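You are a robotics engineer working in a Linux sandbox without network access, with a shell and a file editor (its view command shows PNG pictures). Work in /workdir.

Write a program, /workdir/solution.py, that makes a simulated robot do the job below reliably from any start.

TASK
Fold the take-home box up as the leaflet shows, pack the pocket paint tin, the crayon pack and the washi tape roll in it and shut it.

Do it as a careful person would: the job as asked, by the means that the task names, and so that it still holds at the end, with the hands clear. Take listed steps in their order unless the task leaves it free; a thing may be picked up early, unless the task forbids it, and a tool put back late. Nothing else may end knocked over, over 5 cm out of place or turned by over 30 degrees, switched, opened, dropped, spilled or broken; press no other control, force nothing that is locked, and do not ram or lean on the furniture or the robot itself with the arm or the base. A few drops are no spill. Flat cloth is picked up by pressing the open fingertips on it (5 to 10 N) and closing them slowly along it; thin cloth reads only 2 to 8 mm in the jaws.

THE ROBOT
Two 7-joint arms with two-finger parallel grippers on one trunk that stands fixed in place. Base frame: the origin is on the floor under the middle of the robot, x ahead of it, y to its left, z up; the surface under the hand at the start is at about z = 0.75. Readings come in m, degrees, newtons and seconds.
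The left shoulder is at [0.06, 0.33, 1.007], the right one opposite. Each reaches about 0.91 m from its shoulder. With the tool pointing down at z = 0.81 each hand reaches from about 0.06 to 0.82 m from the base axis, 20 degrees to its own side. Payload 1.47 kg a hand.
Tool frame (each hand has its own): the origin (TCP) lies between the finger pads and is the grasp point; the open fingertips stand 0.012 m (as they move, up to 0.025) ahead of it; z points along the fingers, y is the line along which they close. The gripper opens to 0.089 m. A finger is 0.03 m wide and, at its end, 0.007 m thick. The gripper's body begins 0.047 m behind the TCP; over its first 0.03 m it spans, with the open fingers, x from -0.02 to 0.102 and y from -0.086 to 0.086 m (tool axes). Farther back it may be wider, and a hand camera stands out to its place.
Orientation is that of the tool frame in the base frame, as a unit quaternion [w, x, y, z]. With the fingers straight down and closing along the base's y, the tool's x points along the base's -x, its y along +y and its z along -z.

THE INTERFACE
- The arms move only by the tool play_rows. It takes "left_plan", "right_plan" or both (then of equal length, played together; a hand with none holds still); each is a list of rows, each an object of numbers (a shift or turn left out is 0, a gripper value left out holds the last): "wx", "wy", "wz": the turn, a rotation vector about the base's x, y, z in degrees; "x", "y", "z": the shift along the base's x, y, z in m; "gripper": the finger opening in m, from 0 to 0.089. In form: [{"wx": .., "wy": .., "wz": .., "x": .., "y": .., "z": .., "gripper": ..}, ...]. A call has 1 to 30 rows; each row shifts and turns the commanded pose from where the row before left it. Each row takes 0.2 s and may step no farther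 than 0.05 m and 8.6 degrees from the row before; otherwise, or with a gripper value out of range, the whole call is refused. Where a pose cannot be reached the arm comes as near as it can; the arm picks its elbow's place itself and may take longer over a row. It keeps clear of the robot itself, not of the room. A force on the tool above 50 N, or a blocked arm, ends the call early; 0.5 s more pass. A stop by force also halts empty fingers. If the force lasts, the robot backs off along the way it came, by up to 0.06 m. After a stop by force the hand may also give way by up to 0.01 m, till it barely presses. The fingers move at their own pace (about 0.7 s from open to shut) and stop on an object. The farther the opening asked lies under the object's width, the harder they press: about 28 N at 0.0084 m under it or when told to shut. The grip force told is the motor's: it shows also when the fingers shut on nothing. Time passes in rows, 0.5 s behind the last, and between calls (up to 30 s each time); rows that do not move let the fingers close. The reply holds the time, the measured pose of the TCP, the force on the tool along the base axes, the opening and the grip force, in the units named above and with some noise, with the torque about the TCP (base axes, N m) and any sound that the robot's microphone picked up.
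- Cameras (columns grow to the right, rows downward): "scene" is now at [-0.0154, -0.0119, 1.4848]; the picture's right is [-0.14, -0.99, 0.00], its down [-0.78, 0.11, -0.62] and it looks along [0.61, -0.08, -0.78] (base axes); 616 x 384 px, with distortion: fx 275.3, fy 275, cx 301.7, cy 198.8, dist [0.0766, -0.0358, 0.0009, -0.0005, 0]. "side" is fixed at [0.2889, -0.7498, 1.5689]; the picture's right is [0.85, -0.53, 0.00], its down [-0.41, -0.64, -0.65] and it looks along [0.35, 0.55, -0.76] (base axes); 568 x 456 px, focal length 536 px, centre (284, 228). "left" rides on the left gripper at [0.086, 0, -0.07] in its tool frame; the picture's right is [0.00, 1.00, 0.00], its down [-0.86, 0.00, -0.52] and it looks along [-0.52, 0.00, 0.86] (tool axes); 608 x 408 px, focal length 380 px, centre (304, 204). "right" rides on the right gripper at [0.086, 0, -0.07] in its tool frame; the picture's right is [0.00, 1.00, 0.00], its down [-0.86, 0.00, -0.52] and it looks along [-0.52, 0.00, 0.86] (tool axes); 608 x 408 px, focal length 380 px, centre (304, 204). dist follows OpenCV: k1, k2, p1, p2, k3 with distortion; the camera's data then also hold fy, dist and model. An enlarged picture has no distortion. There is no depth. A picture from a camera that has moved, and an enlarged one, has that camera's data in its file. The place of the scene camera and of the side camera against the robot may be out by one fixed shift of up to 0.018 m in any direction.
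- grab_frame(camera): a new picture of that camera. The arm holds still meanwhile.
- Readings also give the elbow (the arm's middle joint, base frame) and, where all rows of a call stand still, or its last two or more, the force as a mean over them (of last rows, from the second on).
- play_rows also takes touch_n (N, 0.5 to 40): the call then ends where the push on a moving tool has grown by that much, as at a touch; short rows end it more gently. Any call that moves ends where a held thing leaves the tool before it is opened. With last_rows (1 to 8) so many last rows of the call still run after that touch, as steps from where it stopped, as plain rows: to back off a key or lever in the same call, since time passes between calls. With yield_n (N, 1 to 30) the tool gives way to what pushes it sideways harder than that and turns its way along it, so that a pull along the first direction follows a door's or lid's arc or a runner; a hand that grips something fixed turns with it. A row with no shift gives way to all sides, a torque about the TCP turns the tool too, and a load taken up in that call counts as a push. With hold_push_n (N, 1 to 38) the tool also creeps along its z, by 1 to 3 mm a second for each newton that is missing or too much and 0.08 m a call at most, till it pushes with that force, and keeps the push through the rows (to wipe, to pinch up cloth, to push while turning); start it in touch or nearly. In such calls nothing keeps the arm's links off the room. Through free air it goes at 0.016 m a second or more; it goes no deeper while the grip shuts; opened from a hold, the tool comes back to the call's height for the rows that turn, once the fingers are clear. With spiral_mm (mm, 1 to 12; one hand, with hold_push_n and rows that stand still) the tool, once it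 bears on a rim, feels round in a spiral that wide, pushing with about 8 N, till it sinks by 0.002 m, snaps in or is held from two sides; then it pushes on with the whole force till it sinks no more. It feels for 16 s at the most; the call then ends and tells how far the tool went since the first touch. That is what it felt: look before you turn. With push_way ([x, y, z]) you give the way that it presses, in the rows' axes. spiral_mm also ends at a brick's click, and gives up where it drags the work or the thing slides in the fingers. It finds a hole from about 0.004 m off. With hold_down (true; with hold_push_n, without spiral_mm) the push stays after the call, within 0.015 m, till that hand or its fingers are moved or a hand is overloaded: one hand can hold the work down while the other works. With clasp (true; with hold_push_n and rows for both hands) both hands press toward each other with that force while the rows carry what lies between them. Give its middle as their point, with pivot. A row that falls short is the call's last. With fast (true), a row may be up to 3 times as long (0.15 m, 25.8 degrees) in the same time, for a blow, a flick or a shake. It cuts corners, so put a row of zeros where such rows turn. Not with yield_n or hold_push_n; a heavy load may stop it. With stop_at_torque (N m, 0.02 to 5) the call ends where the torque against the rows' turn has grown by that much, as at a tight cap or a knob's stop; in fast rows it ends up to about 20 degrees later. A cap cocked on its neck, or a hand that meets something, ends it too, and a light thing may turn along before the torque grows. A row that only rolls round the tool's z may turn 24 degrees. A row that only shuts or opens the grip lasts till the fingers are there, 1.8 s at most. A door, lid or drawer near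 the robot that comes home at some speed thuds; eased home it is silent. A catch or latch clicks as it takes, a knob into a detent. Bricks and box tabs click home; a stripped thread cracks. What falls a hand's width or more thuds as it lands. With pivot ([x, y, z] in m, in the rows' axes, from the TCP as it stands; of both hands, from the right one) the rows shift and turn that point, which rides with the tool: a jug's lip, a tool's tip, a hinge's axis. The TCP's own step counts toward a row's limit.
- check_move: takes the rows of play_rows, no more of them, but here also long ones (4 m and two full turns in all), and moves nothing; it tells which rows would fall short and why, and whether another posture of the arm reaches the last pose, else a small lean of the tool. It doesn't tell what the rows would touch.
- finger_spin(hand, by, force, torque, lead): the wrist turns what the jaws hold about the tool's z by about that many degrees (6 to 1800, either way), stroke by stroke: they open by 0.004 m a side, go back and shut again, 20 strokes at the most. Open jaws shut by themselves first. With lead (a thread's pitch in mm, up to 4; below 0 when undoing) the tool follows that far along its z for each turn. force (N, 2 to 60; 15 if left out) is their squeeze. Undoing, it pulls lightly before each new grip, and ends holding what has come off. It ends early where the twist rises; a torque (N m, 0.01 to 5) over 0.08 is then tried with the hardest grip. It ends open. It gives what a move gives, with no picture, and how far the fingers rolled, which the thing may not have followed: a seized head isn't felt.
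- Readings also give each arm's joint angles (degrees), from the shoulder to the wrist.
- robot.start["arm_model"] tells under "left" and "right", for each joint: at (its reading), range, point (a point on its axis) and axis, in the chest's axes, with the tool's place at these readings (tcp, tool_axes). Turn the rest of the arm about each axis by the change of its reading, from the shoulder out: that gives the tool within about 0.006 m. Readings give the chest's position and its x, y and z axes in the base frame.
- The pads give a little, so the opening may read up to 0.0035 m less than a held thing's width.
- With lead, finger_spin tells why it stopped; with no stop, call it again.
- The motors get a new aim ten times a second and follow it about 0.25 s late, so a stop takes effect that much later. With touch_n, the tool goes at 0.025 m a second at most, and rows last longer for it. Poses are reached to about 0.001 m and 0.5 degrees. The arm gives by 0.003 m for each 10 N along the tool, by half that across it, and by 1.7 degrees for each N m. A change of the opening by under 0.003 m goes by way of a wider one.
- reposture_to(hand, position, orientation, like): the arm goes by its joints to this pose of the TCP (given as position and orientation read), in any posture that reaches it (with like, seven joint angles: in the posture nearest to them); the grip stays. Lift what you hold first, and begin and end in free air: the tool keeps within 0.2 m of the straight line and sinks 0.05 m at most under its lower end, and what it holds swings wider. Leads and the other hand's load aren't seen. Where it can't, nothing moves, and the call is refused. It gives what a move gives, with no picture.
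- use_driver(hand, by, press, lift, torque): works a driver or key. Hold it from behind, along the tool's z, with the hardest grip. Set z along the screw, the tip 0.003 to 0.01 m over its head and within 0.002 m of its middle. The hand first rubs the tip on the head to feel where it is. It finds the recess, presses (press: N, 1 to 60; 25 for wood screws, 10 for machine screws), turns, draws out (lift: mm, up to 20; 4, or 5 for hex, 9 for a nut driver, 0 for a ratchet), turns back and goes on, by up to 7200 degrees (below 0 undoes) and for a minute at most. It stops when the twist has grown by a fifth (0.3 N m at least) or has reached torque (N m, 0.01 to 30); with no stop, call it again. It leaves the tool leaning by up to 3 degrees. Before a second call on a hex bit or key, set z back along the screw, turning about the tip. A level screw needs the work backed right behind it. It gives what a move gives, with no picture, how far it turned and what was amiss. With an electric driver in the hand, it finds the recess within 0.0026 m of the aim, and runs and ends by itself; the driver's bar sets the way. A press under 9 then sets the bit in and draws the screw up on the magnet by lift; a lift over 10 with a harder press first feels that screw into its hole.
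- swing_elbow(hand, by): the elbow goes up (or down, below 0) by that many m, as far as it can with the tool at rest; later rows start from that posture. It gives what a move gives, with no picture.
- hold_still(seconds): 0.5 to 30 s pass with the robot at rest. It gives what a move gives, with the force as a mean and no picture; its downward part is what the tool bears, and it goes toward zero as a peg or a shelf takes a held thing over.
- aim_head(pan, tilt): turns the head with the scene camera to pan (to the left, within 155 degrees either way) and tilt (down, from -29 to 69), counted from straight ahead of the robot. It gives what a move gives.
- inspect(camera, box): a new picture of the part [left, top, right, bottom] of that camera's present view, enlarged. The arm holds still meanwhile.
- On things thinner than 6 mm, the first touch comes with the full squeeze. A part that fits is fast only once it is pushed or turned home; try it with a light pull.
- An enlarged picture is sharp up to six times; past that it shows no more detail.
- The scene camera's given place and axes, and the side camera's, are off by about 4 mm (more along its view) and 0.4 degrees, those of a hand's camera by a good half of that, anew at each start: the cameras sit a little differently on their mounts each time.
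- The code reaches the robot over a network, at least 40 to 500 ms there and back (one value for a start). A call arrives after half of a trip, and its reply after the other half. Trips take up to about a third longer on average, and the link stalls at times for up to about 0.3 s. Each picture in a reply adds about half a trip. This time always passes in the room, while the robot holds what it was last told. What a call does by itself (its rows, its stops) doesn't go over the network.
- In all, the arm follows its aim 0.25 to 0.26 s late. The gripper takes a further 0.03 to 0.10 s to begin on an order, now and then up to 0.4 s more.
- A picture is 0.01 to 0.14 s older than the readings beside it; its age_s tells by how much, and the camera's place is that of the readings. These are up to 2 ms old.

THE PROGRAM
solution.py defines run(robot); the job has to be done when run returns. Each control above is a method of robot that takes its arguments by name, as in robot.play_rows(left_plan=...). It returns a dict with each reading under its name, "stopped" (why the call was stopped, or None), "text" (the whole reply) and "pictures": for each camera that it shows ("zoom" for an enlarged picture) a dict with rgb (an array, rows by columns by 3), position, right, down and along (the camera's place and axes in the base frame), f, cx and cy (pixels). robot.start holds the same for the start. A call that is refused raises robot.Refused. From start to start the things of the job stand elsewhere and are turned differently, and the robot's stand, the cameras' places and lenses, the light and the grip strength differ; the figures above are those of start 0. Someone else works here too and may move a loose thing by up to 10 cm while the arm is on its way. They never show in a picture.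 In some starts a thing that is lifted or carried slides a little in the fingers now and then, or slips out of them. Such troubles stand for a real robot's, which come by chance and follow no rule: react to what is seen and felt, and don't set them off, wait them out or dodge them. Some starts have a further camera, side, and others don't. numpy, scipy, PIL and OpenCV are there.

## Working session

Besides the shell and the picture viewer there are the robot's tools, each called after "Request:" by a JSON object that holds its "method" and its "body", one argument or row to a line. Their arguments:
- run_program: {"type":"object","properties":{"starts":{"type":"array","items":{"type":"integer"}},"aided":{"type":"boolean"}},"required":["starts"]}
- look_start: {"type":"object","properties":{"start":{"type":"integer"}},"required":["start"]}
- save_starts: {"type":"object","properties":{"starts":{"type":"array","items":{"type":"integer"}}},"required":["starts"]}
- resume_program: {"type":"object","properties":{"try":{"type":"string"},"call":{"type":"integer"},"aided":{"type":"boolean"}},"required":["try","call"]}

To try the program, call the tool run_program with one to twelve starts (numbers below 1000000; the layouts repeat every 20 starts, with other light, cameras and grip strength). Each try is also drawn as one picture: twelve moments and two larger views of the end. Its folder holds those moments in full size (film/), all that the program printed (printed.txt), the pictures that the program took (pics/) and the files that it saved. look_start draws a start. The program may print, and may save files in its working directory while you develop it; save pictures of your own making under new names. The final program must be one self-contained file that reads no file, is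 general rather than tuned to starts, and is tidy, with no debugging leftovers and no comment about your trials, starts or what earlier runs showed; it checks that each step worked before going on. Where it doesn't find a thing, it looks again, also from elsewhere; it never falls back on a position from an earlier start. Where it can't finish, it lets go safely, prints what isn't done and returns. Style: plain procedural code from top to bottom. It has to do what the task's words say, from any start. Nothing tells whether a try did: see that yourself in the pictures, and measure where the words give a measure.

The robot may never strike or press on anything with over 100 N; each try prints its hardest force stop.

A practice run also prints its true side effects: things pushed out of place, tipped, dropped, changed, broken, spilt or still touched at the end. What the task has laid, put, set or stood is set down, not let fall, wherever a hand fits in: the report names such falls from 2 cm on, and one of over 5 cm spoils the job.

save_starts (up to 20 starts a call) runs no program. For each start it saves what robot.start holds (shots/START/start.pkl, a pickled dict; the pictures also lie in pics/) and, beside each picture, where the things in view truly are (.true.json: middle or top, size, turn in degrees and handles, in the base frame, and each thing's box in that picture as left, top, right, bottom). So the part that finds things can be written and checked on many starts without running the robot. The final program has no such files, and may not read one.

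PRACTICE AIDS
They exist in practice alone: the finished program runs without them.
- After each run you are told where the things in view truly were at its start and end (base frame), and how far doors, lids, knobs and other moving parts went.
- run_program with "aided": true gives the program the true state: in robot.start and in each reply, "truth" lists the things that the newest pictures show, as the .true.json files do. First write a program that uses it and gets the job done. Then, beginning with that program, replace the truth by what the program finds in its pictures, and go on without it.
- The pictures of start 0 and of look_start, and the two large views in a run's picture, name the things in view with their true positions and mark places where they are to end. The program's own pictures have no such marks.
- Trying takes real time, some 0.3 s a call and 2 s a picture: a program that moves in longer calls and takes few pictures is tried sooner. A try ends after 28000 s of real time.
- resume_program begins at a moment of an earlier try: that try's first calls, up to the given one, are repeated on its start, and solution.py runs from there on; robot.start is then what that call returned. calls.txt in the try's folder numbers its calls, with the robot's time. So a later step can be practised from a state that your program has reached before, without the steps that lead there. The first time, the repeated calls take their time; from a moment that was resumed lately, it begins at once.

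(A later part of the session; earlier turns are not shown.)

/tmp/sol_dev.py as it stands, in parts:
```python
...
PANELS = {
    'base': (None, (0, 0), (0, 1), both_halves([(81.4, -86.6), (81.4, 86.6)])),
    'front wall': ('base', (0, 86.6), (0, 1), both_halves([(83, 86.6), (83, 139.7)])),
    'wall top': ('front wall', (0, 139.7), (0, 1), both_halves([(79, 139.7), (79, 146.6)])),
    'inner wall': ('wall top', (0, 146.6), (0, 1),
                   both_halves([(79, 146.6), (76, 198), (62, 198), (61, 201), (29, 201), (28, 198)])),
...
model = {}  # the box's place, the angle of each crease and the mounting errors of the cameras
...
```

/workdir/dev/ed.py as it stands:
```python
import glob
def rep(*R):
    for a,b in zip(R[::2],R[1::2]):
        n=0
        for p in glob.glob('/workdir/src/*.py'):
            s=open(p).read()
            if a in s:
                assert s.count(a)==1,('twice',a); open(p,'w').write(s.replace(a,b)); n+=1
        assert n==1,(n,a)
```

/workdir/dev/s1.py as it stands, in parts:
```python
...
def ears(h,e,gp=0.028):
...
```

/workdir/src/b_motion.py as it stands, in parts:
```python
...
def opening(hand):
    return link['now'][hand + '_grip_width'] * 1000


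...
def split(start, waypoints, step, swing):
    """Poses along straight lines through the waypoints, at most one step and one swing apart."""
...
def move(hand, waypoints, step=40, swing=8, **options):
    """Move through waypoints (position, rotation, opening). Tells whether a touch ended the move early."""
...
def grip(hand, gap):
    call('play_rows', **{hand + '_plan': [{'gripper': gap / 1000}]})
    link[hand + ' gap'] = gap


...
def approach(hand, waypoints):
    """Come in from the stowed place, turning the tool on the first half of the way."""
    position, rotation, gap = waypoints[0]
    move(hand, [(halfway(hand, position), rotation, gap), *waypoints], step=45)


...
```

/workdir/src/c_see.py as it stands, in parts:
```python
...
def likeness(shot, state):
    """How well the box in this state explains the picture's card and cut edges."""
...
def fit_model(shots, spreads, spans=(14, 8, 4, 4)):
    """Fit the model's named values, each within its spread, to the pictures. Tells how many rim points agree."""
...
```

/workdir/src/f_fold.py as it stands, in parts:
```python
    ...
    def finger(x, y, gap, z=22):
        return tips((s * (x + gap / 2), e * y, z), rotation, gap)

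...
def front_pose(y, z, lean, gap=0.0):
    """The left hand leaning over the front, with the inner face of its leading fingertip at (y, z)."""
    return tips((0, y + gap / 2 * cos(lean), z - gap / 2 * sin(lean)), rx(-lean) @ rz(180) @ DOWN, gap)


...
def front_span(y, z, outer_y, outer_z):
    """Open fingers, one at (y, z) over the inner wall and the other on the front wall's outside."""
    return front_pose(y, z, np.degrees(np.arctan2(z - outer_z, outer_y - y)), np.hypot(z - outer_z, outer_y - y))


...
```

```bash
cd /workdir; PYTHONPATH=dev python - <<'EOF'
from ed import rep
rep('''    for candidates in (guesses, [*guesses, {}]):
        model.update(max(candidates, key=lambda guess: likeness(shot, {**model, **guess})))
        spreads = {name: 4.0 if abs(model[name]) > 1 else 0.1 for name in PANELS if name != 'base'}
        agreeing = fit_model([shot], {'x': 6, 'y': 6, 'yaw': 2, **spreads}, (14, 8, 4))
''','''    for number in range(6):
        before = box_pose()
        model.update(max([*guesses, {}] if number else guesses, key=lambda guess: likeness(shot, {**model, **guess})))
        spreads = {name: 4.0 if abs(model[name]) > 1 else 0.1 for name in PANELS if name != 'base'}
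        agreeing = fit_model([shot], {'x': 6, 'y': 6, 'yaw': 2, **spreads}, (14, 8, 4))
        if number and np.abs(box_pose() - before).max() < 1:
            break
''',
'''def box_pose():
    return np.array([model['x'], model['y'], model['yaw']])


def obstacle''','''def obstacle''',
'''def from_box(point):''','''def box_pose():
    return np.array([model['x'], model['y'], model['yaw']])


def from_box(point):''',
'''    move(hand, [finger(112, 115, 20), finger(90, 122, 35), finger(60, 122, 50), finger(36, 110, 63), finger(34, 75, 63),
                finger(43, 53, 80 - squeeze)], step=12)
    move(hand, [finger(83 - squeeze / 2 - gap / 2, 53, gap)
                for gap in (*np.linspace(80 - squeeze, squeeze, 10), squeeze)])
''','''    # The finger closes in on the crease as it goes: sliding outward would tip the side in and wedge the ear's foot.
    move(hand, [finger(112, 135, 10), finger(96, 152, 10), finger(70, 142, 20), finger(54, 122, 35), finger(51, 98, 50),
                finger(52, 85, 50)], step=10)
    move(hand, [finger(83 - squeeze - slack / 2, 53 + slack, squeeze + slack) for slack in (20, 16, 12, 8, 4, 0, 0)],
         step=5)
''')
EOF
python dev/build.py dev first=5 last=6 retries=1 v=1 from=097_start415,097_start406,093_start318
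```

```text
resume 097_start415 call 175Traceback (most recent call last):
  File "/workdir/dev/build.py", line 15, in <module>
    if 'clearance' in st['link']: st['link']['clearance']=np.minimum(st['link']['clearance'],250).astype(np.uint8)
                                                          ^^
NameError: name 'np' is not defined
```

```bash
cd /workdir; sed -i '1s/.*/import sys,glob,base64,pickle,numpy as np/' dev/build.py; python dev/build.py dev first=5 last=6 retries=1 v=1 from=097_start415,097_start406,093_start318,097_start409; ls -la solution.py
```

```text
resume 097_start415 call 175
resume 097_start406 call 116
resume 093_start318 call 150
resume 097_start409 call 155
-rw-r--r-- 1 agent agent 144884 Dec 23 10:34 solution.py
```

Request:
{"method": "resume_program", "body": {
  "try": "097_start415",
  "call": 175,
  "aided": true
}}

```text
start 415: the program ran to its end; ended at 381 s after 48 calls; force stops 1, the hardest at 50 N; side effects: kit box is still touched; picture: runs/098_start415/film.png
truly, at the start (base frame, m): take-home box middle [0.534, -0.188, 0.751], turned -176.0 degrees; pocket paint tin middle [0.459, 0.109, 0.759], turned 85.0 degrees; take-home box inside top [0.534, -0.189, 0.753], turned -176.0 degrees; crayon pack middle [0.596, 0.254, 0.759], turned 3.0 degrees; washi tape roll middle [0.615, 0.07, 0.759], turned -56.0 degrees; take-home box right side middle [0.426, -0.195, 0.751], turned to -0.0 degrees (shut 90.0, open 0.0); take-home box inner wall middle [0.522, -0.015, 0.751], turned to -0.0 degrees (shut 90.0, open 0.0); take-home box right back ear middle [0.434, -0.308, 0.751], turned to 0.0 degrees (shut 90.0, open 0.0); take-home box wall top middle [0.524, -0.045, 0.751], turned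 to -0.0 degrees (shut 90.0, open 0.0); take-home box right front ear middle [0.418, -0.083, 0.751], turned to -0.0 degrees (shut 90.0, open 0.0); take-home box back wall middle [0.542, -0.301, 0.751], turned to -0.0 degrees (shut 90.0, open 0.0); take-home box front wall middle [0.526, -0.075, 0.751], turned to -0.0 degrees (shut 90.0, open 0.0); take-home box right lid wing middle [0.453, -0.419, 0.751], turned to 0.0 degrees (shut 90.0, open 0.0); take-home box left side middle [0.642, -0.18, 0.751], turned to -0.0 degrees (shut 90.0, open 0.0); take-home box left front ear middle [0.634, -0.068, 0.751], turned to -0.0 degrees (shut 90.0, open 0.0); take-home box lid middle [0.55, -0.408, 0.751], turned to 0.0 degrees (shut 90.0, open 0.0)
truly, at the end (base frame, m): take-home box middle [0.483, -0.093, 0.751], turned -178.0 degrees; pocket paint tin middle [0.44, 0.227, 0.759], turned 85.0 degrees; take-home box inside top [0.483, -0.094, 0.753], turned -178.0 degrees; crayon pack middle [0.596, 0.254, 0.759], turned 3.0 degrees; washi tape roll middle [0.655, 0.107, 0.759], turned -56.0 degrees; take-home box left back ear middle [0.539, -0.175, 0.78], turned to 87.4 degrees (shut 90.0, open 0.0); take-home box right back ear middle [0.432, -0.18, 0.779], turned to 84.5 degrees (shut 90.0, open 0.0); take-home box back wall middle [0.486, -0.206, 0.751], turned to 0.1 degrees (shut 90.0, open 0.0); take-home box left side middle [0.566, -0.09, 0.778], turned to 86.0 degrees (shut 90.0, open 0.0); take-home box right side middle [0.4, -0.095, 0.778], turned to 87.1 degrees (shut 90.0, open 0.0); take-home box left front ear middle [0.534, -0.002, 0.78], turned to 79.2 degrees (shut 90.0, open 0.0); take-home box right front ear middle [0.426, -0.006, 0.779], turned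 to 79.6 degrees (shut 90.0, open 0.0); take-home box front wall middle [0.479, 0.021, 0.752], turned to 0.0 degrees (shut 90.0, open 0.0); take-home box lid middle [0.49, -0.314, 0.752], turned to -0.1 degrees (shut 90.0, open 0.0); take-home box wall top middle [0.478, 0.05, 0.752], turned to -0.0 degrees (shut 90.0, open 0.0); take-home box left lid wing middle [0.587, -0.314, 0.752], turned to 0.1 degrees (shut 90.0, open 0.0)
truly, parts that move: take-home box right side turns from 90 (shut) to 0 (open) degrees: -0 at the start, -0 to 154.1 on the way, 87.1 at the end; take-home box inner wall turns from 90 (shut) to 0 (open) degrees: -0 at the start, -0 to -0 on the way, -0 at the end; take-home box right back ear turns from 90 (shut) to 0 (open) degrees: 0 at the start, -54 to 164.2 on the way, 84.5 at the end; take-home box wall top turns from 90 (shut) to 0 (open) degrees: -0 at the start, -0 to -0 on the way, -0 at the end; take-home box right front ear turns from 90 (shut) to 0 (open) degrees: -0 at the start, -54.1 to 154.8 on the way, 79.6 at the end; take-home box back wall turns from 90 (shut) to 0 (open) degrees: -0 at the start, -0.2 to 0.1 on the way, 0.1 at the end; take-home box front wall turns from 90 (shut) to 0 (open) degrees: -0 at the start, -0 to 0.1 on the way, 0 at the end; take-home box right lid wing turns from 90 (shut) to 0 (open) degrees: 0 at the start, 0 to 0 on the way, 0 at the end
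#5 fold the back ears @176 t=288
  L177 (483,-92,1.7) e(0.4,1.5,-0.1) sF=87/85 sN=85/87 efF=-43/-31 !efF=-43/-31 efN=-25/-25 ebF=-32/-31 ebN=-25/-25
  L184 (483,-92,1.7) e(0.2,1.5,-0.1) !efF=-43/-31 ebN=85/85
  L190 (483,-92,1.7) e(0.5,1.6,-0.1) !efF=-43/-31 ebF=88/88
#6 fold the front ears @194 t=326
  L200 (482,-91,1.8) e(0.2,1.8,0.0) efF=-31
  L206 (482,-91,1.8) e(0.1,1.5,-0.0) efF=-31/-31
  L213 (483,-91,1.8) e(0.1,1.5,-0.0) efN=79/80
  L219 (483,-91,1.8) e(0.3,1.4,-0.0) efF=79/79
The box is folded, packed and shut.
```

```bash
cd /workdir; dev/tr 098_start415 175 260 | grep fold_ear: | cut -c1-170
```

```text
179 fold_ears.fold_ear:1037 R[-146.9 -104.8 21.7] F[0 -0 0] g10.4/0 L[0.7 52.9 2.6] F[-2 0 21] g1.7/6
180 fold_ears.fold_ear:1039 R[-77.6 -84.2 21.8] F[-0 -1 -0] g49.9/0 L[0.6 52.9 2.6] F[-0 1 20] g1.7/6 ebN=119
181 fold_ears.fold_ear:1041 R[-75 -51.9 22.3] F[-0 -0 -1] g16.2/1 L[0.6 52.9 2.6] F[-1 0 18] g1.7/6 sN=90 ebN=164
182 fold_ears.fold_ear:1043 R[-54.6 -52.3 21.4] F[-1 1 0] g81.5/0 L[0.7 52.9 2.6] F[0 -0 19] g1.7/5 sN=87 ebN=85
183 fold_ears.fold_ear:1044 R[-0.9 -189.3 129.3] F[1 -0 1] g49.6/0 L[0.7 53 2.7] F[0 -1 18] g1.7/6
185 fold_ears.fold_ear:1037 R[144.1 -104.2 21 ] F[1 -0 -0] g9.0/0 L[0.6 52.9 2.7] F[-0 -0 18] g1.7/6
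186 fold_ears.fold_ear:1039 R[77.2 -84.6 21.5] F[-0 -2 1] g50.5/0 L[0.6 52.9 2.7] F[-0 0 17] g1.7/6 ebF=118
187 fold_ears.fold_ear:1041 R[74.2 -52.1 21.5] F[1 1 2] g17.1/1 L[0.6 52.9 2.7] F[-0 -0 17] g1.7/6 sF=90 ebF=163
188 fold_ears.fold_ear:1043 R[54.9 -52.2 20.6] F[-0 -0 0] g81.7/0 L[0.6 52.9 2.7] F[0 -0 17] g1.7/6 sF=86 ebF=88
189 fold_ears.fold_ear:1044 R[-1 -188.3 129.2] F[-0 0 1] g49.6/0 L[0.6 52.9 2.7] F[-0 1 17] g1.7/6
208 fold_ears.fold_ear:1037 L[-145.7 105.3 22.2] F[-0 0 1] g10.3/0 R[0.9 -40.1 3.6] F[-1 0 14] g0.0/22
209 fold_ears.fold_ear:1039 L[-76.8 85.1 22.4] F[-1 1 -1] g50.5/0 R[0.9 -40.1 3.6] F[-1 -0 14] g0.0/22 efN=113
210 fold_ears.fold_ear:1041 L[-71.5 52.8 22.3] F[-1 1 0] g24.1/1 R[0.9 -40.1 3.6] F[-0 0 13] g0.0/22 sN=89 efN=155
211 fold_ears.fold_ear:1043 L[-55.1 53 22.4] F[-1 -0 -0] g81.9/0 R[0.9 -40.1 3.6] F[-1 0 13] g0.0/22 sN=87 efN=80
212 fold_ears.fold_ear:1044 L[0.2 191.1 130.1] F[-0 1 -0] g49.8/0 R[0.9 -40.1 3.6] F[-1 -1 14] g0.0/21
214 fold_ears.fold_ear:1037 L[144.8 104.2 22.9] F[0 -1 0] g10.2/0 R[0.8 -40 3.6] F[-1 -1 14] g0.0/23
215 fold_ears.fold_ear:1039 L[76 84.5 21.7] F[0 1 -0] g49.7/0 R[0.8 -40.1 3.6] F[0 -1 13] g0.0/22 sF=82 efF=113
216 fold_ears.fold_ear:1041 L[70.7 53.4 22.3] F[1 1 -0] g23.8/1 R[0.7 -40.2 3.6] F[-1 -1 13] g0.0/22 sF=90 efF=154
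217 fold_ears.fold_ear:1043 L[53.8 53.3 22.6] F[1 -0 -0] g82.2/0 R[0.7 -40.1 3.6] F[-1 -1 14] g0.0/22 sF=86 efF=79
218 fold_ears.fold_ear:1044 L[-0.6 190 131.6] F[0 0 1] g50.4/0 R[0.9 -40 3.5] F[-2 -1 16] g0.0/22
```

```bash
cd /workdir; sed -n '/#7/,/#8/p' runs/097_start409/looks.txt; dev/ts 097_start409 236 340 | grep -E "roll_front|fold_front|press.*L\[" | grep -v "1\?hold" | cut -c1-110 | head -60
```

```text
#7 fold and lock the front wall @213 t=416
  L216 (471,-90,-1.9)
  L232 (471,-90,-1.9) B=58 C=7
  L241 (471,-91,-1.9) A=38
  L270 (471,-90,-1.8) A=90 B=90 C=90 sN=87 efF=90 efN=90
  L276 (470,-91,-1.9) sF=90
#7 fold and lock the front wall @276 t=534
  L277 (470,-91,-1.9)
  L284 (470,-91,-1.8)
  L295 (470,-91,-1.8)
  L301 (469,-91,-1.9)
#7 fold and lock the front wall @301 t=579
  L302 (469,-91,-1.9)
  L309 (469,-91,-1.8)
  L320 (470,-91,-1.8)
  L326 (470,-91,-1.8) A=52 B=53 C=62 sN=85
#7 fold and lock the front wall @326 t=624
  L327 (470,-91,-1.8)
  L334 (470,-90,-1.8)
  L363 (470,-90,-1.9) A=90 B=90 C=90 sN=88
#8 raise the back wall @363 t=690
243 roll_front:1112 L[-0.8 152.8 48.1] F[0 -0 -0] g45.4/0
244 roll_front:1113 L[-0 85.2 58.8] F[1 3 -1] g46.2/1
245 roll_front:1116 L[-0.1 67.2 59 ] F[-1 3 -2] g56.6/2
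246 roll_front:1116 L[0.3 65.6 51.5] F[1 2 1] g53.4/1
247 roll_front:1116 L[0.3 65.1 44.2] F[-0 3 3] g47.6/1
248 roll_front:1116 L[0.2 65.7 36.1] F[2 1 1] g44.9/3
249 roll_front:1116 L[0.8 67.5 32.1] F[-1 2 7] g40.0/2
250 roll_front:1116 L[1.2 70.2 27 ] F[-0 4 7] g33.3/5
251 roll_front:1116 L[1.2 70.3 22.2] F[0 3 7] g33.3/4
252 roll_front:1119 L[-0.8 69.2 19.9] F[1 1 -0] g36.1/2  LOST 
253 roll_front:1119 L[1.8 69.3 10.1] F[1 3 5] g36.1/3
254 roll_front:1121 L[1.9 73.1 8.6] F[0 3 3] g28.3/5
255 roll_front:1121 L[1.8 74.9 8.7] F[1 -3 3] g25.4/14
256 roll_front:1121 L[1.5 76.8 8.8] F[3 -4 3] g21.6/19
257 roll_front:1121 L[1.4 80.8 9.1] F[3 -5 4] g14.7/16
258 roll_front:1122 L[1.4 80.9 9.1] F[-1 1 6] g14.7/15
259 roll_front:1125 L[0.7 82.2 5.9] F[-0 -0 2] g21.5/0
260 roll_front:1126 L[1.2 82.7 80 ] F[1 -0 -0] g21.5/0
261 fold_front:1141 L[0.7 81.3 63.9] F[-0 0 -0] g0.0/19
262 fold_front:1142 L[0.6 81.1 58.1] F[-1 -0 0] g0.0/19  TOUCH 
263 press:259 L[1.1 80.1 57.4] F[-10 7 23] g0.0/17
264 press:259 L[1.2 79.9 57.3] F[-13 9 30] g0.0/17
286 fold_front:1141 L[-0.3 81.1 64.8] F[1 -0 0] g0.0/19
287 fold_front:1142 L[-1.7 81.6 58.3] F[0 -0 0] g0.0/19  TOUCH 
288 press:259 L[-0.3 79.7 57 ] F[-9 5 22] g0.0/16
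289 press:259 L[-0.2 79.3 56.9] F[-11 8 31] g0.0/16
311 fold_front:1141 L[-0.1 81.8 64.8] F[-1 -1 -0] g0.0/18
312 fold_front:1142 L[-1.1 81.7 58.2] F[1 0 1] g0.0/19  TOUCH 
313 press:259 L[-0.8 80.5 57.4] F[-9 5 21] g0.0/17
314 press:259 L[-0.7 80.3 57.2] F[-10 8 31] g0.0/17
337 roll_front:1112 L[-1.4 153.7 48.7] F[-1 -0 -0] g46.1/0
338 roll_front:1113 L[-0.9 85.1 59.1] F[-1 2 -2] g46.2/0
339 roll_front:1116 L[-0.6 67.8 59.6] F[-2 2 -0] g56.8/1
340 roll_front:1116 L[-0.6 66.4 52.5] F[1 2 1] g53.0/0
```

Request:
{"method": "resume_program", "body": {
  "try": "097_start406",
  "call": 116
}}

```text
start 406: the program ran to its end; ended at 289 s after 48 calls; force stops 0; side effects: kit box is still touched; picture: runs/099_start406/film.png
truly, at the start (base frame, m): take-home box middle [0.329, -0.009, 0.751], turned 177.0 degrees; pocket paint tin middle [0.358, 0.286, 0.759], turned -119.0 degrees; take-home box inside top [0.329, -0.011, 0.753], turned 177.0 degrees; crayon pack middle [0.534, 0.259, 0.759], turned -67.0 degrees; washi tape roll middle [0.546, 0.152, 0.759], turned 142.0 degrees; take-home box left back ear middle [0.43, -0.128, 0.751], turned to 0.0 degrees (shut 90.0, open 0.0); box leaflet middle [0.643, -0.226, 0.883], turned -108.0 degrees; take-home box left side middle [0.437, -0.015, 0.751], turned to -0.0 degrees (shut 90.0, open 0.0); take-home box back wall middle [0.322, -0.122, 0.751], turned to -0.0 degrees (shut 90.0, open 0.0); take-home box left lid wing middle [0.413, -0.239, 0.751], turned to 0.0 degrees (shut 90.0, open 0.0); take-home box lid middle [0.315, -0.23, 0.751], turned to 0.0 degrees (shut 90.0, open 0.0); take-home box inner wall middle [0.339, 0.163, 0.751], turned to -0.0 degrees (shut 90.0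, open 0.0); take-home box left front ear middle [0.443, 0.097, 0.751], turned to -0.0 degrees (shut 90.0, open 0.0); take-home box wall top middle [0.337, 0.134, 0.751], turned to -0.0 degrees (shut 90.0, open 0.0); take-home box front wall middle [0.336, 0.104, 0.751], turned to -0.0 degrees (shut 90.0, open 0.0); take-home box right back ear middle [0.214, -0.115, 0.751], turned to 0.0 degrees (shut 90.0, open 0.0)
truly, at the end (base frame, m): take-home box middle [0.349, -0.031, 0.751], turned -171.0 degrees; pocket paint tin middle [0.358, 0.286, 0.759], turned -119.0 degrees; take-home box inside top [0.349, -0.033, 0.753], turned -171.0 degrees; crayon pack middle [0.534, 0.259, 0.759], turned -67.0 degrees; washi tape roll middle [0.546, 0.152, 0.759], turned 142.0 degrees; take-home box left back ear middle [0.415, -0.106, 0.779], turned to 87.1 degrees (shut 90.0, open 0.0); take-home box right back ear middle [0.309, -0.123, 0.78], turned to 87.7 degrees (shut 90.0, open 0.0); take-home box back wall middle [0.367, -0.143, 0.751], turned to 0.1 degrees (shut 90.0, open 0.0); take-home box left side middle [0.431, -0.018, 0.778], turned to 87.2 degrees (shut 90.0, open 0.0); take-home box right side middle [0.267, -0.044, 0.778], turned to 86.4 degrees (shut 90.0, open 0.0); take-home box left front ear middle [0.388, 0.064, 0.779], turned to 81.9 degrees (shut 90.0, open 0.0); take-home box right front ear middle [0.282, 0.047, 0.78], turned to 81.6 degrees (shut 90.0, open 0.0); take-home box front wall middle [0.331, 0.081, 0.752], turned to 0.0 degrees (shut 90.0, open 0.0); take-home box lid middle [0.384, -0.249, 0.752], turned to -0.1 degrees (shut 90.0, open 0.0); take-home box wall top middle [0.327, 0.111, 0.752], turned to -0.0 degrees (shut 90.0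, open 0.0); take-home box left lid wing middle [0.481, -0.237, 0.752], turned to 0.0 degrees (shut 90.0, open 0.0)
truly, parts that move: take-home box left back ear turns from 90 (shut) to 0 (open) degrees: 0 at the start, -73.1 to 164.9 on the way, 87.1 at the end; take-home box left side turns from 90 (shut) to 0 (open) degrees: -0 at the start, -0 to 159.7 on the way, 87.2 at the end; take-home box back wall turns from 90 (shut) to 0 (open) degrees: -0 at the start, -0 to 0.1 on the way, 0.1 at the end; take-home box left lid wing turns from 90 (shut) to 0 (open) degrees: 0 at the start, 0 to 0 on the way, 0 at the end; take-home box lid turns from 90 (shut) to 0 (open) degrees: 0 at the start, -0.1 to 0 on the way, -0.1 at the end; take-home box inner wall turns from 90 (shut) to 0 (open) degrees: -0 at the start, -0 to -0 on the way, -0 at the end; take-home box left front ear turns from 90 (shut) to 0 (open) degrees: -0 at the start, -73.1 to 156 on the way, 81.9 at the end; take-home box wall top turns from 90 (shut) to 0 (open) degrees: -0 at the start, -0 to -0 on the way, -0 at the end
#5 fold the back ears @117 t=196
  L118 (348,-31,8.8) sF=88 sN=84 efF=-43 efN=-30 ebF=-34 ebN=-30
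  L125 (348,-30,8.8) ebN=89
  L131 (348,-30,8.8) ebF=88
#6 fold the front ears @135 t=235
  L141 (348,-30,8.8) efF=-34
  L147 (349,-30,8.8)
  L154 (349,-30,8.8) efN=81
  L160 (349,-30,8.8) efF=82
The box is folded, packed and shut.
```

```bash
cd /workdir; for d in runs/097* runs/093* runs/086*; do echo -n "$(basename $d): "; python - $d <<'EOF'
import re,sys
L=[l for l in open(sys.argv[1]+'/trace.txt') if 'roll_front' in l]
ln=lambda l:int(re.search(r'roll_front:(\d+)',l)[1])
out=[]
for i,l in enumerate(L):
    if i>=4 and len({ln(x) for x in L[i-4:i]})==1 and ln(l)==ln(L[i-1])+1:
        for x in L[i-5:i+1]:
            m=re.search(r'L\[(.*?)\] F\[(.*?)\] g([\d.]+)/(\d+)',x); F=m[2].replace('.','').split(); out.append(f"{m[3]}/{m[4]}({F[1]},{F[2]})"+('*' if 'click' in x else ''))
        out.append('|')
print(' '.join(out))
EOF
done
```

```text
097_start400: 35.0/1(-2,2) 28.9/2(-3,-1) 23.6/14(-3,0) 15.4/14(-3,0) 9.1/17(-4,1) 9.1/17(-1,2) |
097_start401: 36.5/5(6,8) 33.3/3(3,5) 26.0/15(2,3) 21.8/22(-0,2) 10.8/14(1,5) 9.1/24(7,6) |
097_start405: 35.2/2(1,5) 29.3/2(-0,-0) 25.8/16(-4,0) 20.7/18(-4,0) 9.2/12(-2,4) 9.2/20(2,6) |
097_start406: 35.0/1(-3,1) 27.1/2(-3,-1) 22.9/10(-2,1) 16.3/21(2,2) 9.4/17(-5,0) 9.4/17(-1,2) |
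097_start409: 36.1/3(3,5) 28.3/5(3,3) 25.4/14(-3,3) 21.6/19(-4,3) 14.7/16(-5,4) 14.7/15(1,6) | 34.9/2(2,2) 26.3/2(3,-1) 20.8/2(1,0) 15.5/10(-2,-0) 9.3/16(-3,0) 9.3/15(2,2) |
097_start410: 35.7/1(-2,1) 29.0/2(-5,-2) 22.8/12(-6,-0) 16.5/13(-4,2) 9.1/20(-7,-0) 9.1/20(-2,4) |
097_start412: 35.7/2(-1,1) 29.2/3(-0,-0) 25.8/13(-2,-1) 17.3/12(-4,0) 9.1/13(-3,-0) 9.1/13(2,3) |
097_start413: 36.0/3(-2,2) 26.8/17(2,0) 25.9/14(-2,-1) 17.7/14(-6,-4) 9.4/14(-3,0) 9.4/14(1,3) |
097_start415: 35.1/1(-2,1) 29.0/2(-4,-0) 24.0/12(-4,-1) 15.3/10(-4,-0) 9.2/15(-5,1) 9.2/28(1,2) |
097_start418: 35.6/1(1,1) 40.3/1(-1,1) 24.9/16(-4,-0) 18.8/13(-5,0) 9.5/20(-5,-0) 9.5/14(1,4) |
093_start307: 33.2/2(1,4) 29.3/3(1,0) 23.7/17(-0,-0) 11.8/13(3,-0) 9.8/20(-2,-1) 9.8/20(4,2) |
093_start312: 35.5/6(8,8) 30.4/4(5,5) 25.9/14(4,4) 21.0/24(2,4) 14.7/20(1,4) 14.1/19(6,7) |
093_start318: 33.4/2(-1,2) 27.3/3(1,-0) 25.0/14(-2,0) 17.1/15(-5,0) 9.3/19(-5,1) 9.3/19(1,3) |
086_start23: 
086_start28: 
086_start51: 
```

```bash
cd /workdir; PYTHONPATH=dev python - <<'EOF'
from ed import rep
rep('''    move('left', [front_span(53, 12, 88, 12), front_span(53, 6, 88, 6)], step=3)
    for gap in (28, 20, 12, 4):
        move('left', [front_pose(88 - gap, 6, 0, gap)], step=3)
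    move('left', [front_pose(83, 6, 0)], step=3)
    if not 7 < opening('left') < 16:
''','''    move('left', [front_span(53, 12, 88, 12), front_span(53, 6, 88, 6)], step=3)


def squeeze_front():
    """Pinch the inner wall against the ears. Its tabs scrape hard over the base, so the arm helps a weak grip."""
    for gap in (28, 20, 12, 4):
        move('left', [front_pose(88 - gap, 6, 0, gap)], step=3)
    for y in (90, 96, 102):
        if opening('left') > 12:
            move('left', [front_pose(y, 7, 0)], step=2)
    move('left', [front_pose(83, 6, 0)], step=3)
    if not 7 < opening('left') < 12:
''',
'''        approach('left', [front_pose(83, 110, 0)])
''','''        approach('left', [front_pose(53, 110, 0, 48), front_pose(53, 6, 0, 48)])
    squeeze_front()
''')
EOF
python dev/build.py dev first=7 last=7 retries=1 v=1 from=097_start409; sed -n '/#10/,/#11/p' runs/097_start418/looks.txt; a=$(grep -m1 '#10' runs/097_start418/looks.txt | sed -E 's/.*@([0-9]+).*/\1/'); dev/ts 097_start418 $a $((a+16)) | cut -c1-120; grep -B3 -A1 "pick:.*STOP" runs/097_start400/trace.txt | cut -c1-150
```

```text
resume 097_start409 call 213
#10 fold the far wing @319 t=568
  L320 (360,-40,10.0)
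  L333 (360,-40,9.9) lid=5 wF=11
  L340 (360,-40,9.8) wF=67
#10 fold the far wing @340 t=606
  L341 (360,-40,9.7) efN=87
  L347 (360,-40,9.9)
  L360 (360,-40,9.8) lid=9 wF=92
#11 fold the flap @360 t=644
321 approach:253 R[99.6 -219.2 92.3] F[-0 1 0] g69.6/0
322 fold_wing:1242 R[99.6 -219.3 93.3] F[-1 1 -1] g5.6/0
323 grip:200 R[99.8 -219.3 93.5] F[1 -1 -0] g5.6/0
324 fold_wing:1244 R[70.1 -174.6 139.1] F[4 -1 2] g6.5/2
325 fold_wing:1244 R[64.6 -177.4 137 ] F[4 -2 2] g4.5/15
326 fold_wing:1246 R[83.7 -210.8 111.3] F[-2 -5 1] g3.1/15
327 fold_wing:1247 R[84.2 -208.5 110.9] F[0 -0 -1] g29.8/0
328 fold_wing:1248 R[103.3 -216.6 183.3] F[1 0 -1] g29.8/0
330 stow:234 R[-109.5 -448.5 265.5] F[-2 -0 0] g29.8/0
332 stow:240 R[-109.3 -448.2 266.3] F[1 0 0] g0.0/16
51 t75 pick.settle:211 L[-111.4  318.9  105. ] F[-0.  1.  0.] g80.2/0
53 t76 pick.hover:807 L[-109.3  319.9  104.5] F[1. 1. 1.] g74.3/0
54 t77 transfer.pick:849 L[-109.2  320.5   64.6] F[ 0. -1. -0.] g74.3/0
55 t80 transfer.pick:850 L[-109.2  321.3   10.2] F[1. 1. 1.] g74.3/0 STOP stopped in row 12 (left hand): the force on the tool changed
56 t81 release.grip:200 L[-109.1  320.6   10.6] F[ 0. -0.  1.] g74.3/0
```

Request:
{"method": "resume_program", "body": {
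  "try": "097_start409",
  "call": 213
}}

```text
start 409: the program ran to its end; ended at 532 s after 64 calls; force stops 0; side effects: kit box is still touched; picture: runs/100_start409/film.png
truly, at the start (base frame, m): take-home box middle [0.473, -0.188, 0.751], turned 172.0 degrees; pocket paint tin middle [0.507, 0.24, 0.759], turned -123.0 degrees; take-home box inside top [0.473, -0.19, 0.753], turned 172.0 degrees; crayon pack middle [0.544, 0.082, 0.759], turned -95.0 degrees; washi tape roll middle [0.415, 0.09, 0.759], turned -125.0 degrees; take-home box right side middle [0.366, -0.173, 0.751], turned to -0.0 degrees (shut 90.0, open 0.0); take-home box back wall middle [0.457, -0.3, 0.751], turned to -0.0 degrees (shut 90.0, open 0.0); take-home box right back ear middle [0.35, -0.284, 0.751], turned to 0.0 degrees (shut 90.0, open 0.0); take-home box front wall middle [0.49, -0.076, 0.751], turned to -0.0 degrees (shut 90.0, open 0.0); take-home box right front ear middle [0.383, -0.061, 0.751], turned to -0.0 degrees (shut 90.0, open 0.0); take-home box inner wall middle [0.498, -0.017, 0.751], turned to -0.0 degrees (shut 90.0, open 0.0); take-home box wall top middle [0.494, -0.046, 0.751], turned to -0.0 degrees (shut 90.0, open 0.0); take-home box left side middle [0.58, -0.203, 0.751], turned to -0.0 degrees (shut 90.0, open 0.0); take-home box left back ear middle [0.564, -0.315, 0.751], turned to 0.0 degrees (shut 90.0, open 0.0); take-home box left front ear middle [0.596, -0.092, 0.751], turned to -0.0 degrees (shut 90.0, open 0.0); take-home box lid middle [0.442, -0.407, 0.751], turned to -0.0 degrees (shut 90.0, open 0.0)
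truly, at the end (base frame, m): take-home box middle [0.471, -0.092, 0.751], turned 178.0 degrees; pocket paint tin middle [0.507, 0.24, 0.759], turned -123.0 degrees; take-home box inside top [0.471, -0.093, 0.753], turned 178.0 degrees; crayon pack middle [0.628, 0.166, 0.759], turned -96.0 degrees; washi tape roll middle [0.4, 0.194, 0.759], turned -124.0 degrees; take-home box left back ear middle [0.521, -0.175, 0.778], turned to 91.8 degrees (shut 90.0, open 0.0); take-home box right back ear middle [0.416, -0.171, 0.778], turned to 93.6 degrees (shut 90.0, open 0.0); take-home box back wall middle [0.467, -0.205, 0.752], turned to 0.3 degrees (shut 90.0, open 0.0); take-home box left side middle [0.553, -0.094, 0.778], turned to 89.6 degrees (shut 90.0, open 0.0); take-home box right side middle [0.389, -0.089, 0.778], turned to 89.7 degrees (shut 90.0, open 0.0); take-home box inner wall middle [0.473, -0.012, 0.778], turned to 85.8 degrees (shut 90.0, open 0.0); take-home box wall top middle [0.473, -0.008, 0.804], turned to 93.4 degrees (shut 90.0, open 0.0); take-home box front wall middle [0.474, -0.005, 0.778], turned to 89.5 degrees (shut 90.0, open 0.0); take-home box left front ear middle [0.526, -0.01, 0.778], turned to 89.6 degrees (shut 90.0, open 0.0); take-home box right front ear middle [0.421, -0.007, 0.778], turned to 89.6 degrees (shut 90.0, open 0.0); take-home box lid middle [0.464, -0.313, 0.752], turned to -0.3 degrees (shut 90.0, open 0.0)
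truly, parts that move: take-home box right side turns from 90 (shut) to 0 (open) degrees: -0 at the start, -0.1 to 155.3 on the way, 89.7 at the end; take-home box back wall turns from 90 (shut) to 0 (open) degrees: -0 at the start, -0.3 to 0.3 on the way, 0.3 at the end; take-home box right back ear turns from 90 (shut) to 0 (open) degrees: 0 at the start, -58.1 to 172 on the way, 93.6 at the end; take-home box front wall turns from 90 (shut) to 0 (open) degrees: -0 at the start, -0 to 90.7 on the way, 89.5 at the end; take-home box right front ear turns from 90 (shut) to 0 (open) degrees: -0 at the start, -58.2 to 154.9 on the way, 89.6 at the end; take-home box inner wall turns from 90 (shut) to 0 (open) degrees: -0 at the start, -1.6 to 109 on the way, 85.8 at the end; take-home box wall top turns from 90 (shut) to 0 (open) degrees: -0 at the start, -0 to 120.1 on the way, 93.4 at the end; take-home box left side turns from 90 (shut) to 0 (open) degrees: -0 at the start, -0 to 157.5 on the way, 89.6 at the end
#7 fold and lock the front wall @214 t=416
  L219 (471,-90,-1.9) sF=88 sN=83 efF=86 efN=84 ebF=92 ebN=95
  L238 (471,-91,-1.9) B=57 C=6
  L247 (471,-92,-1.8) A=37
  L277 (471,-91,-1.9) A=90 B=90 C=90 sF=90 sN=88 efF=90 efN=90
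The box is folded, packed and shut.
```

```bash
cd /workdir; dev/ts 100_start409 236 340 | grep -E "roll_front|squeeze|fold_front|press.*L\[" | grep -v "1\?hold" | cut -c1-110 | tail -18
```

```text
254 roll_front:1120 L[1.1 66.2 43.1] F[0 2 1] g44.9/0  LOST 
255 roll_front:1120 L[0.4 65.8 36.6] F[1 -1 2] g45.6/2
256 roll_front:1120 L[0.6 68.7 30.7] F[-1 0 5] g41.3/1
257 roll_front:1120 L[0.2 69.8 24 ] F[1 0 1] g35.0/1  LOST 
258 roll_front:1120 L[-0.1 70 24.5] F[-0 -3 0] g35.0/2
259 roll_front:1120 L[1.1 71.7 21 ] F[-0 -1 3] g35.0/0
260 roll_front:1123 L[0.4 70 6.4] F[0 -1 0] g35.6/1
261 squeeze_fr:1129 L[0.2 73.8 4.8] F[-1 1 -0] g27.5/6
262 squeeze_fr:1129 L[0.2 76.3 5.3] F[0 -3 -1] g22.7/8
263 squeeze_fr:1129 L[0.2 80.1 6 ] F[0 -3 0] g15.4/14
264 squeeze_fr:1129 L[0.5 83.4 6.2] F[0 -3 0] g9.3/14
265 squeeze_fr:1133 L[0.5 83.4 6.1] F[-3 -0 1] g9.3/23
266 squeeze_fr:1136 L[0.5 83.1 5.7] F[0 -0 0] g22.5/0heard: click, click
267 squeeze_fr:1137 L[0.3 83.2 80.6] F[-0 0 -0] g22.5/0
268 fold_front:1153 L[0.2 82.4 63.3] F[-0 -0 0] g0.0/16
269 fold_front:1154 L[-0.4 81.7 57.1] F[0 -0 2] g0.0/17  TOUCH 
270 press:263 L[0.8 79.9 55.6] F[-7 5 22] g0.0/17
271 press:263 L[0.9 79.8 55.2] F[-11 8 29] g0.0/17
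```

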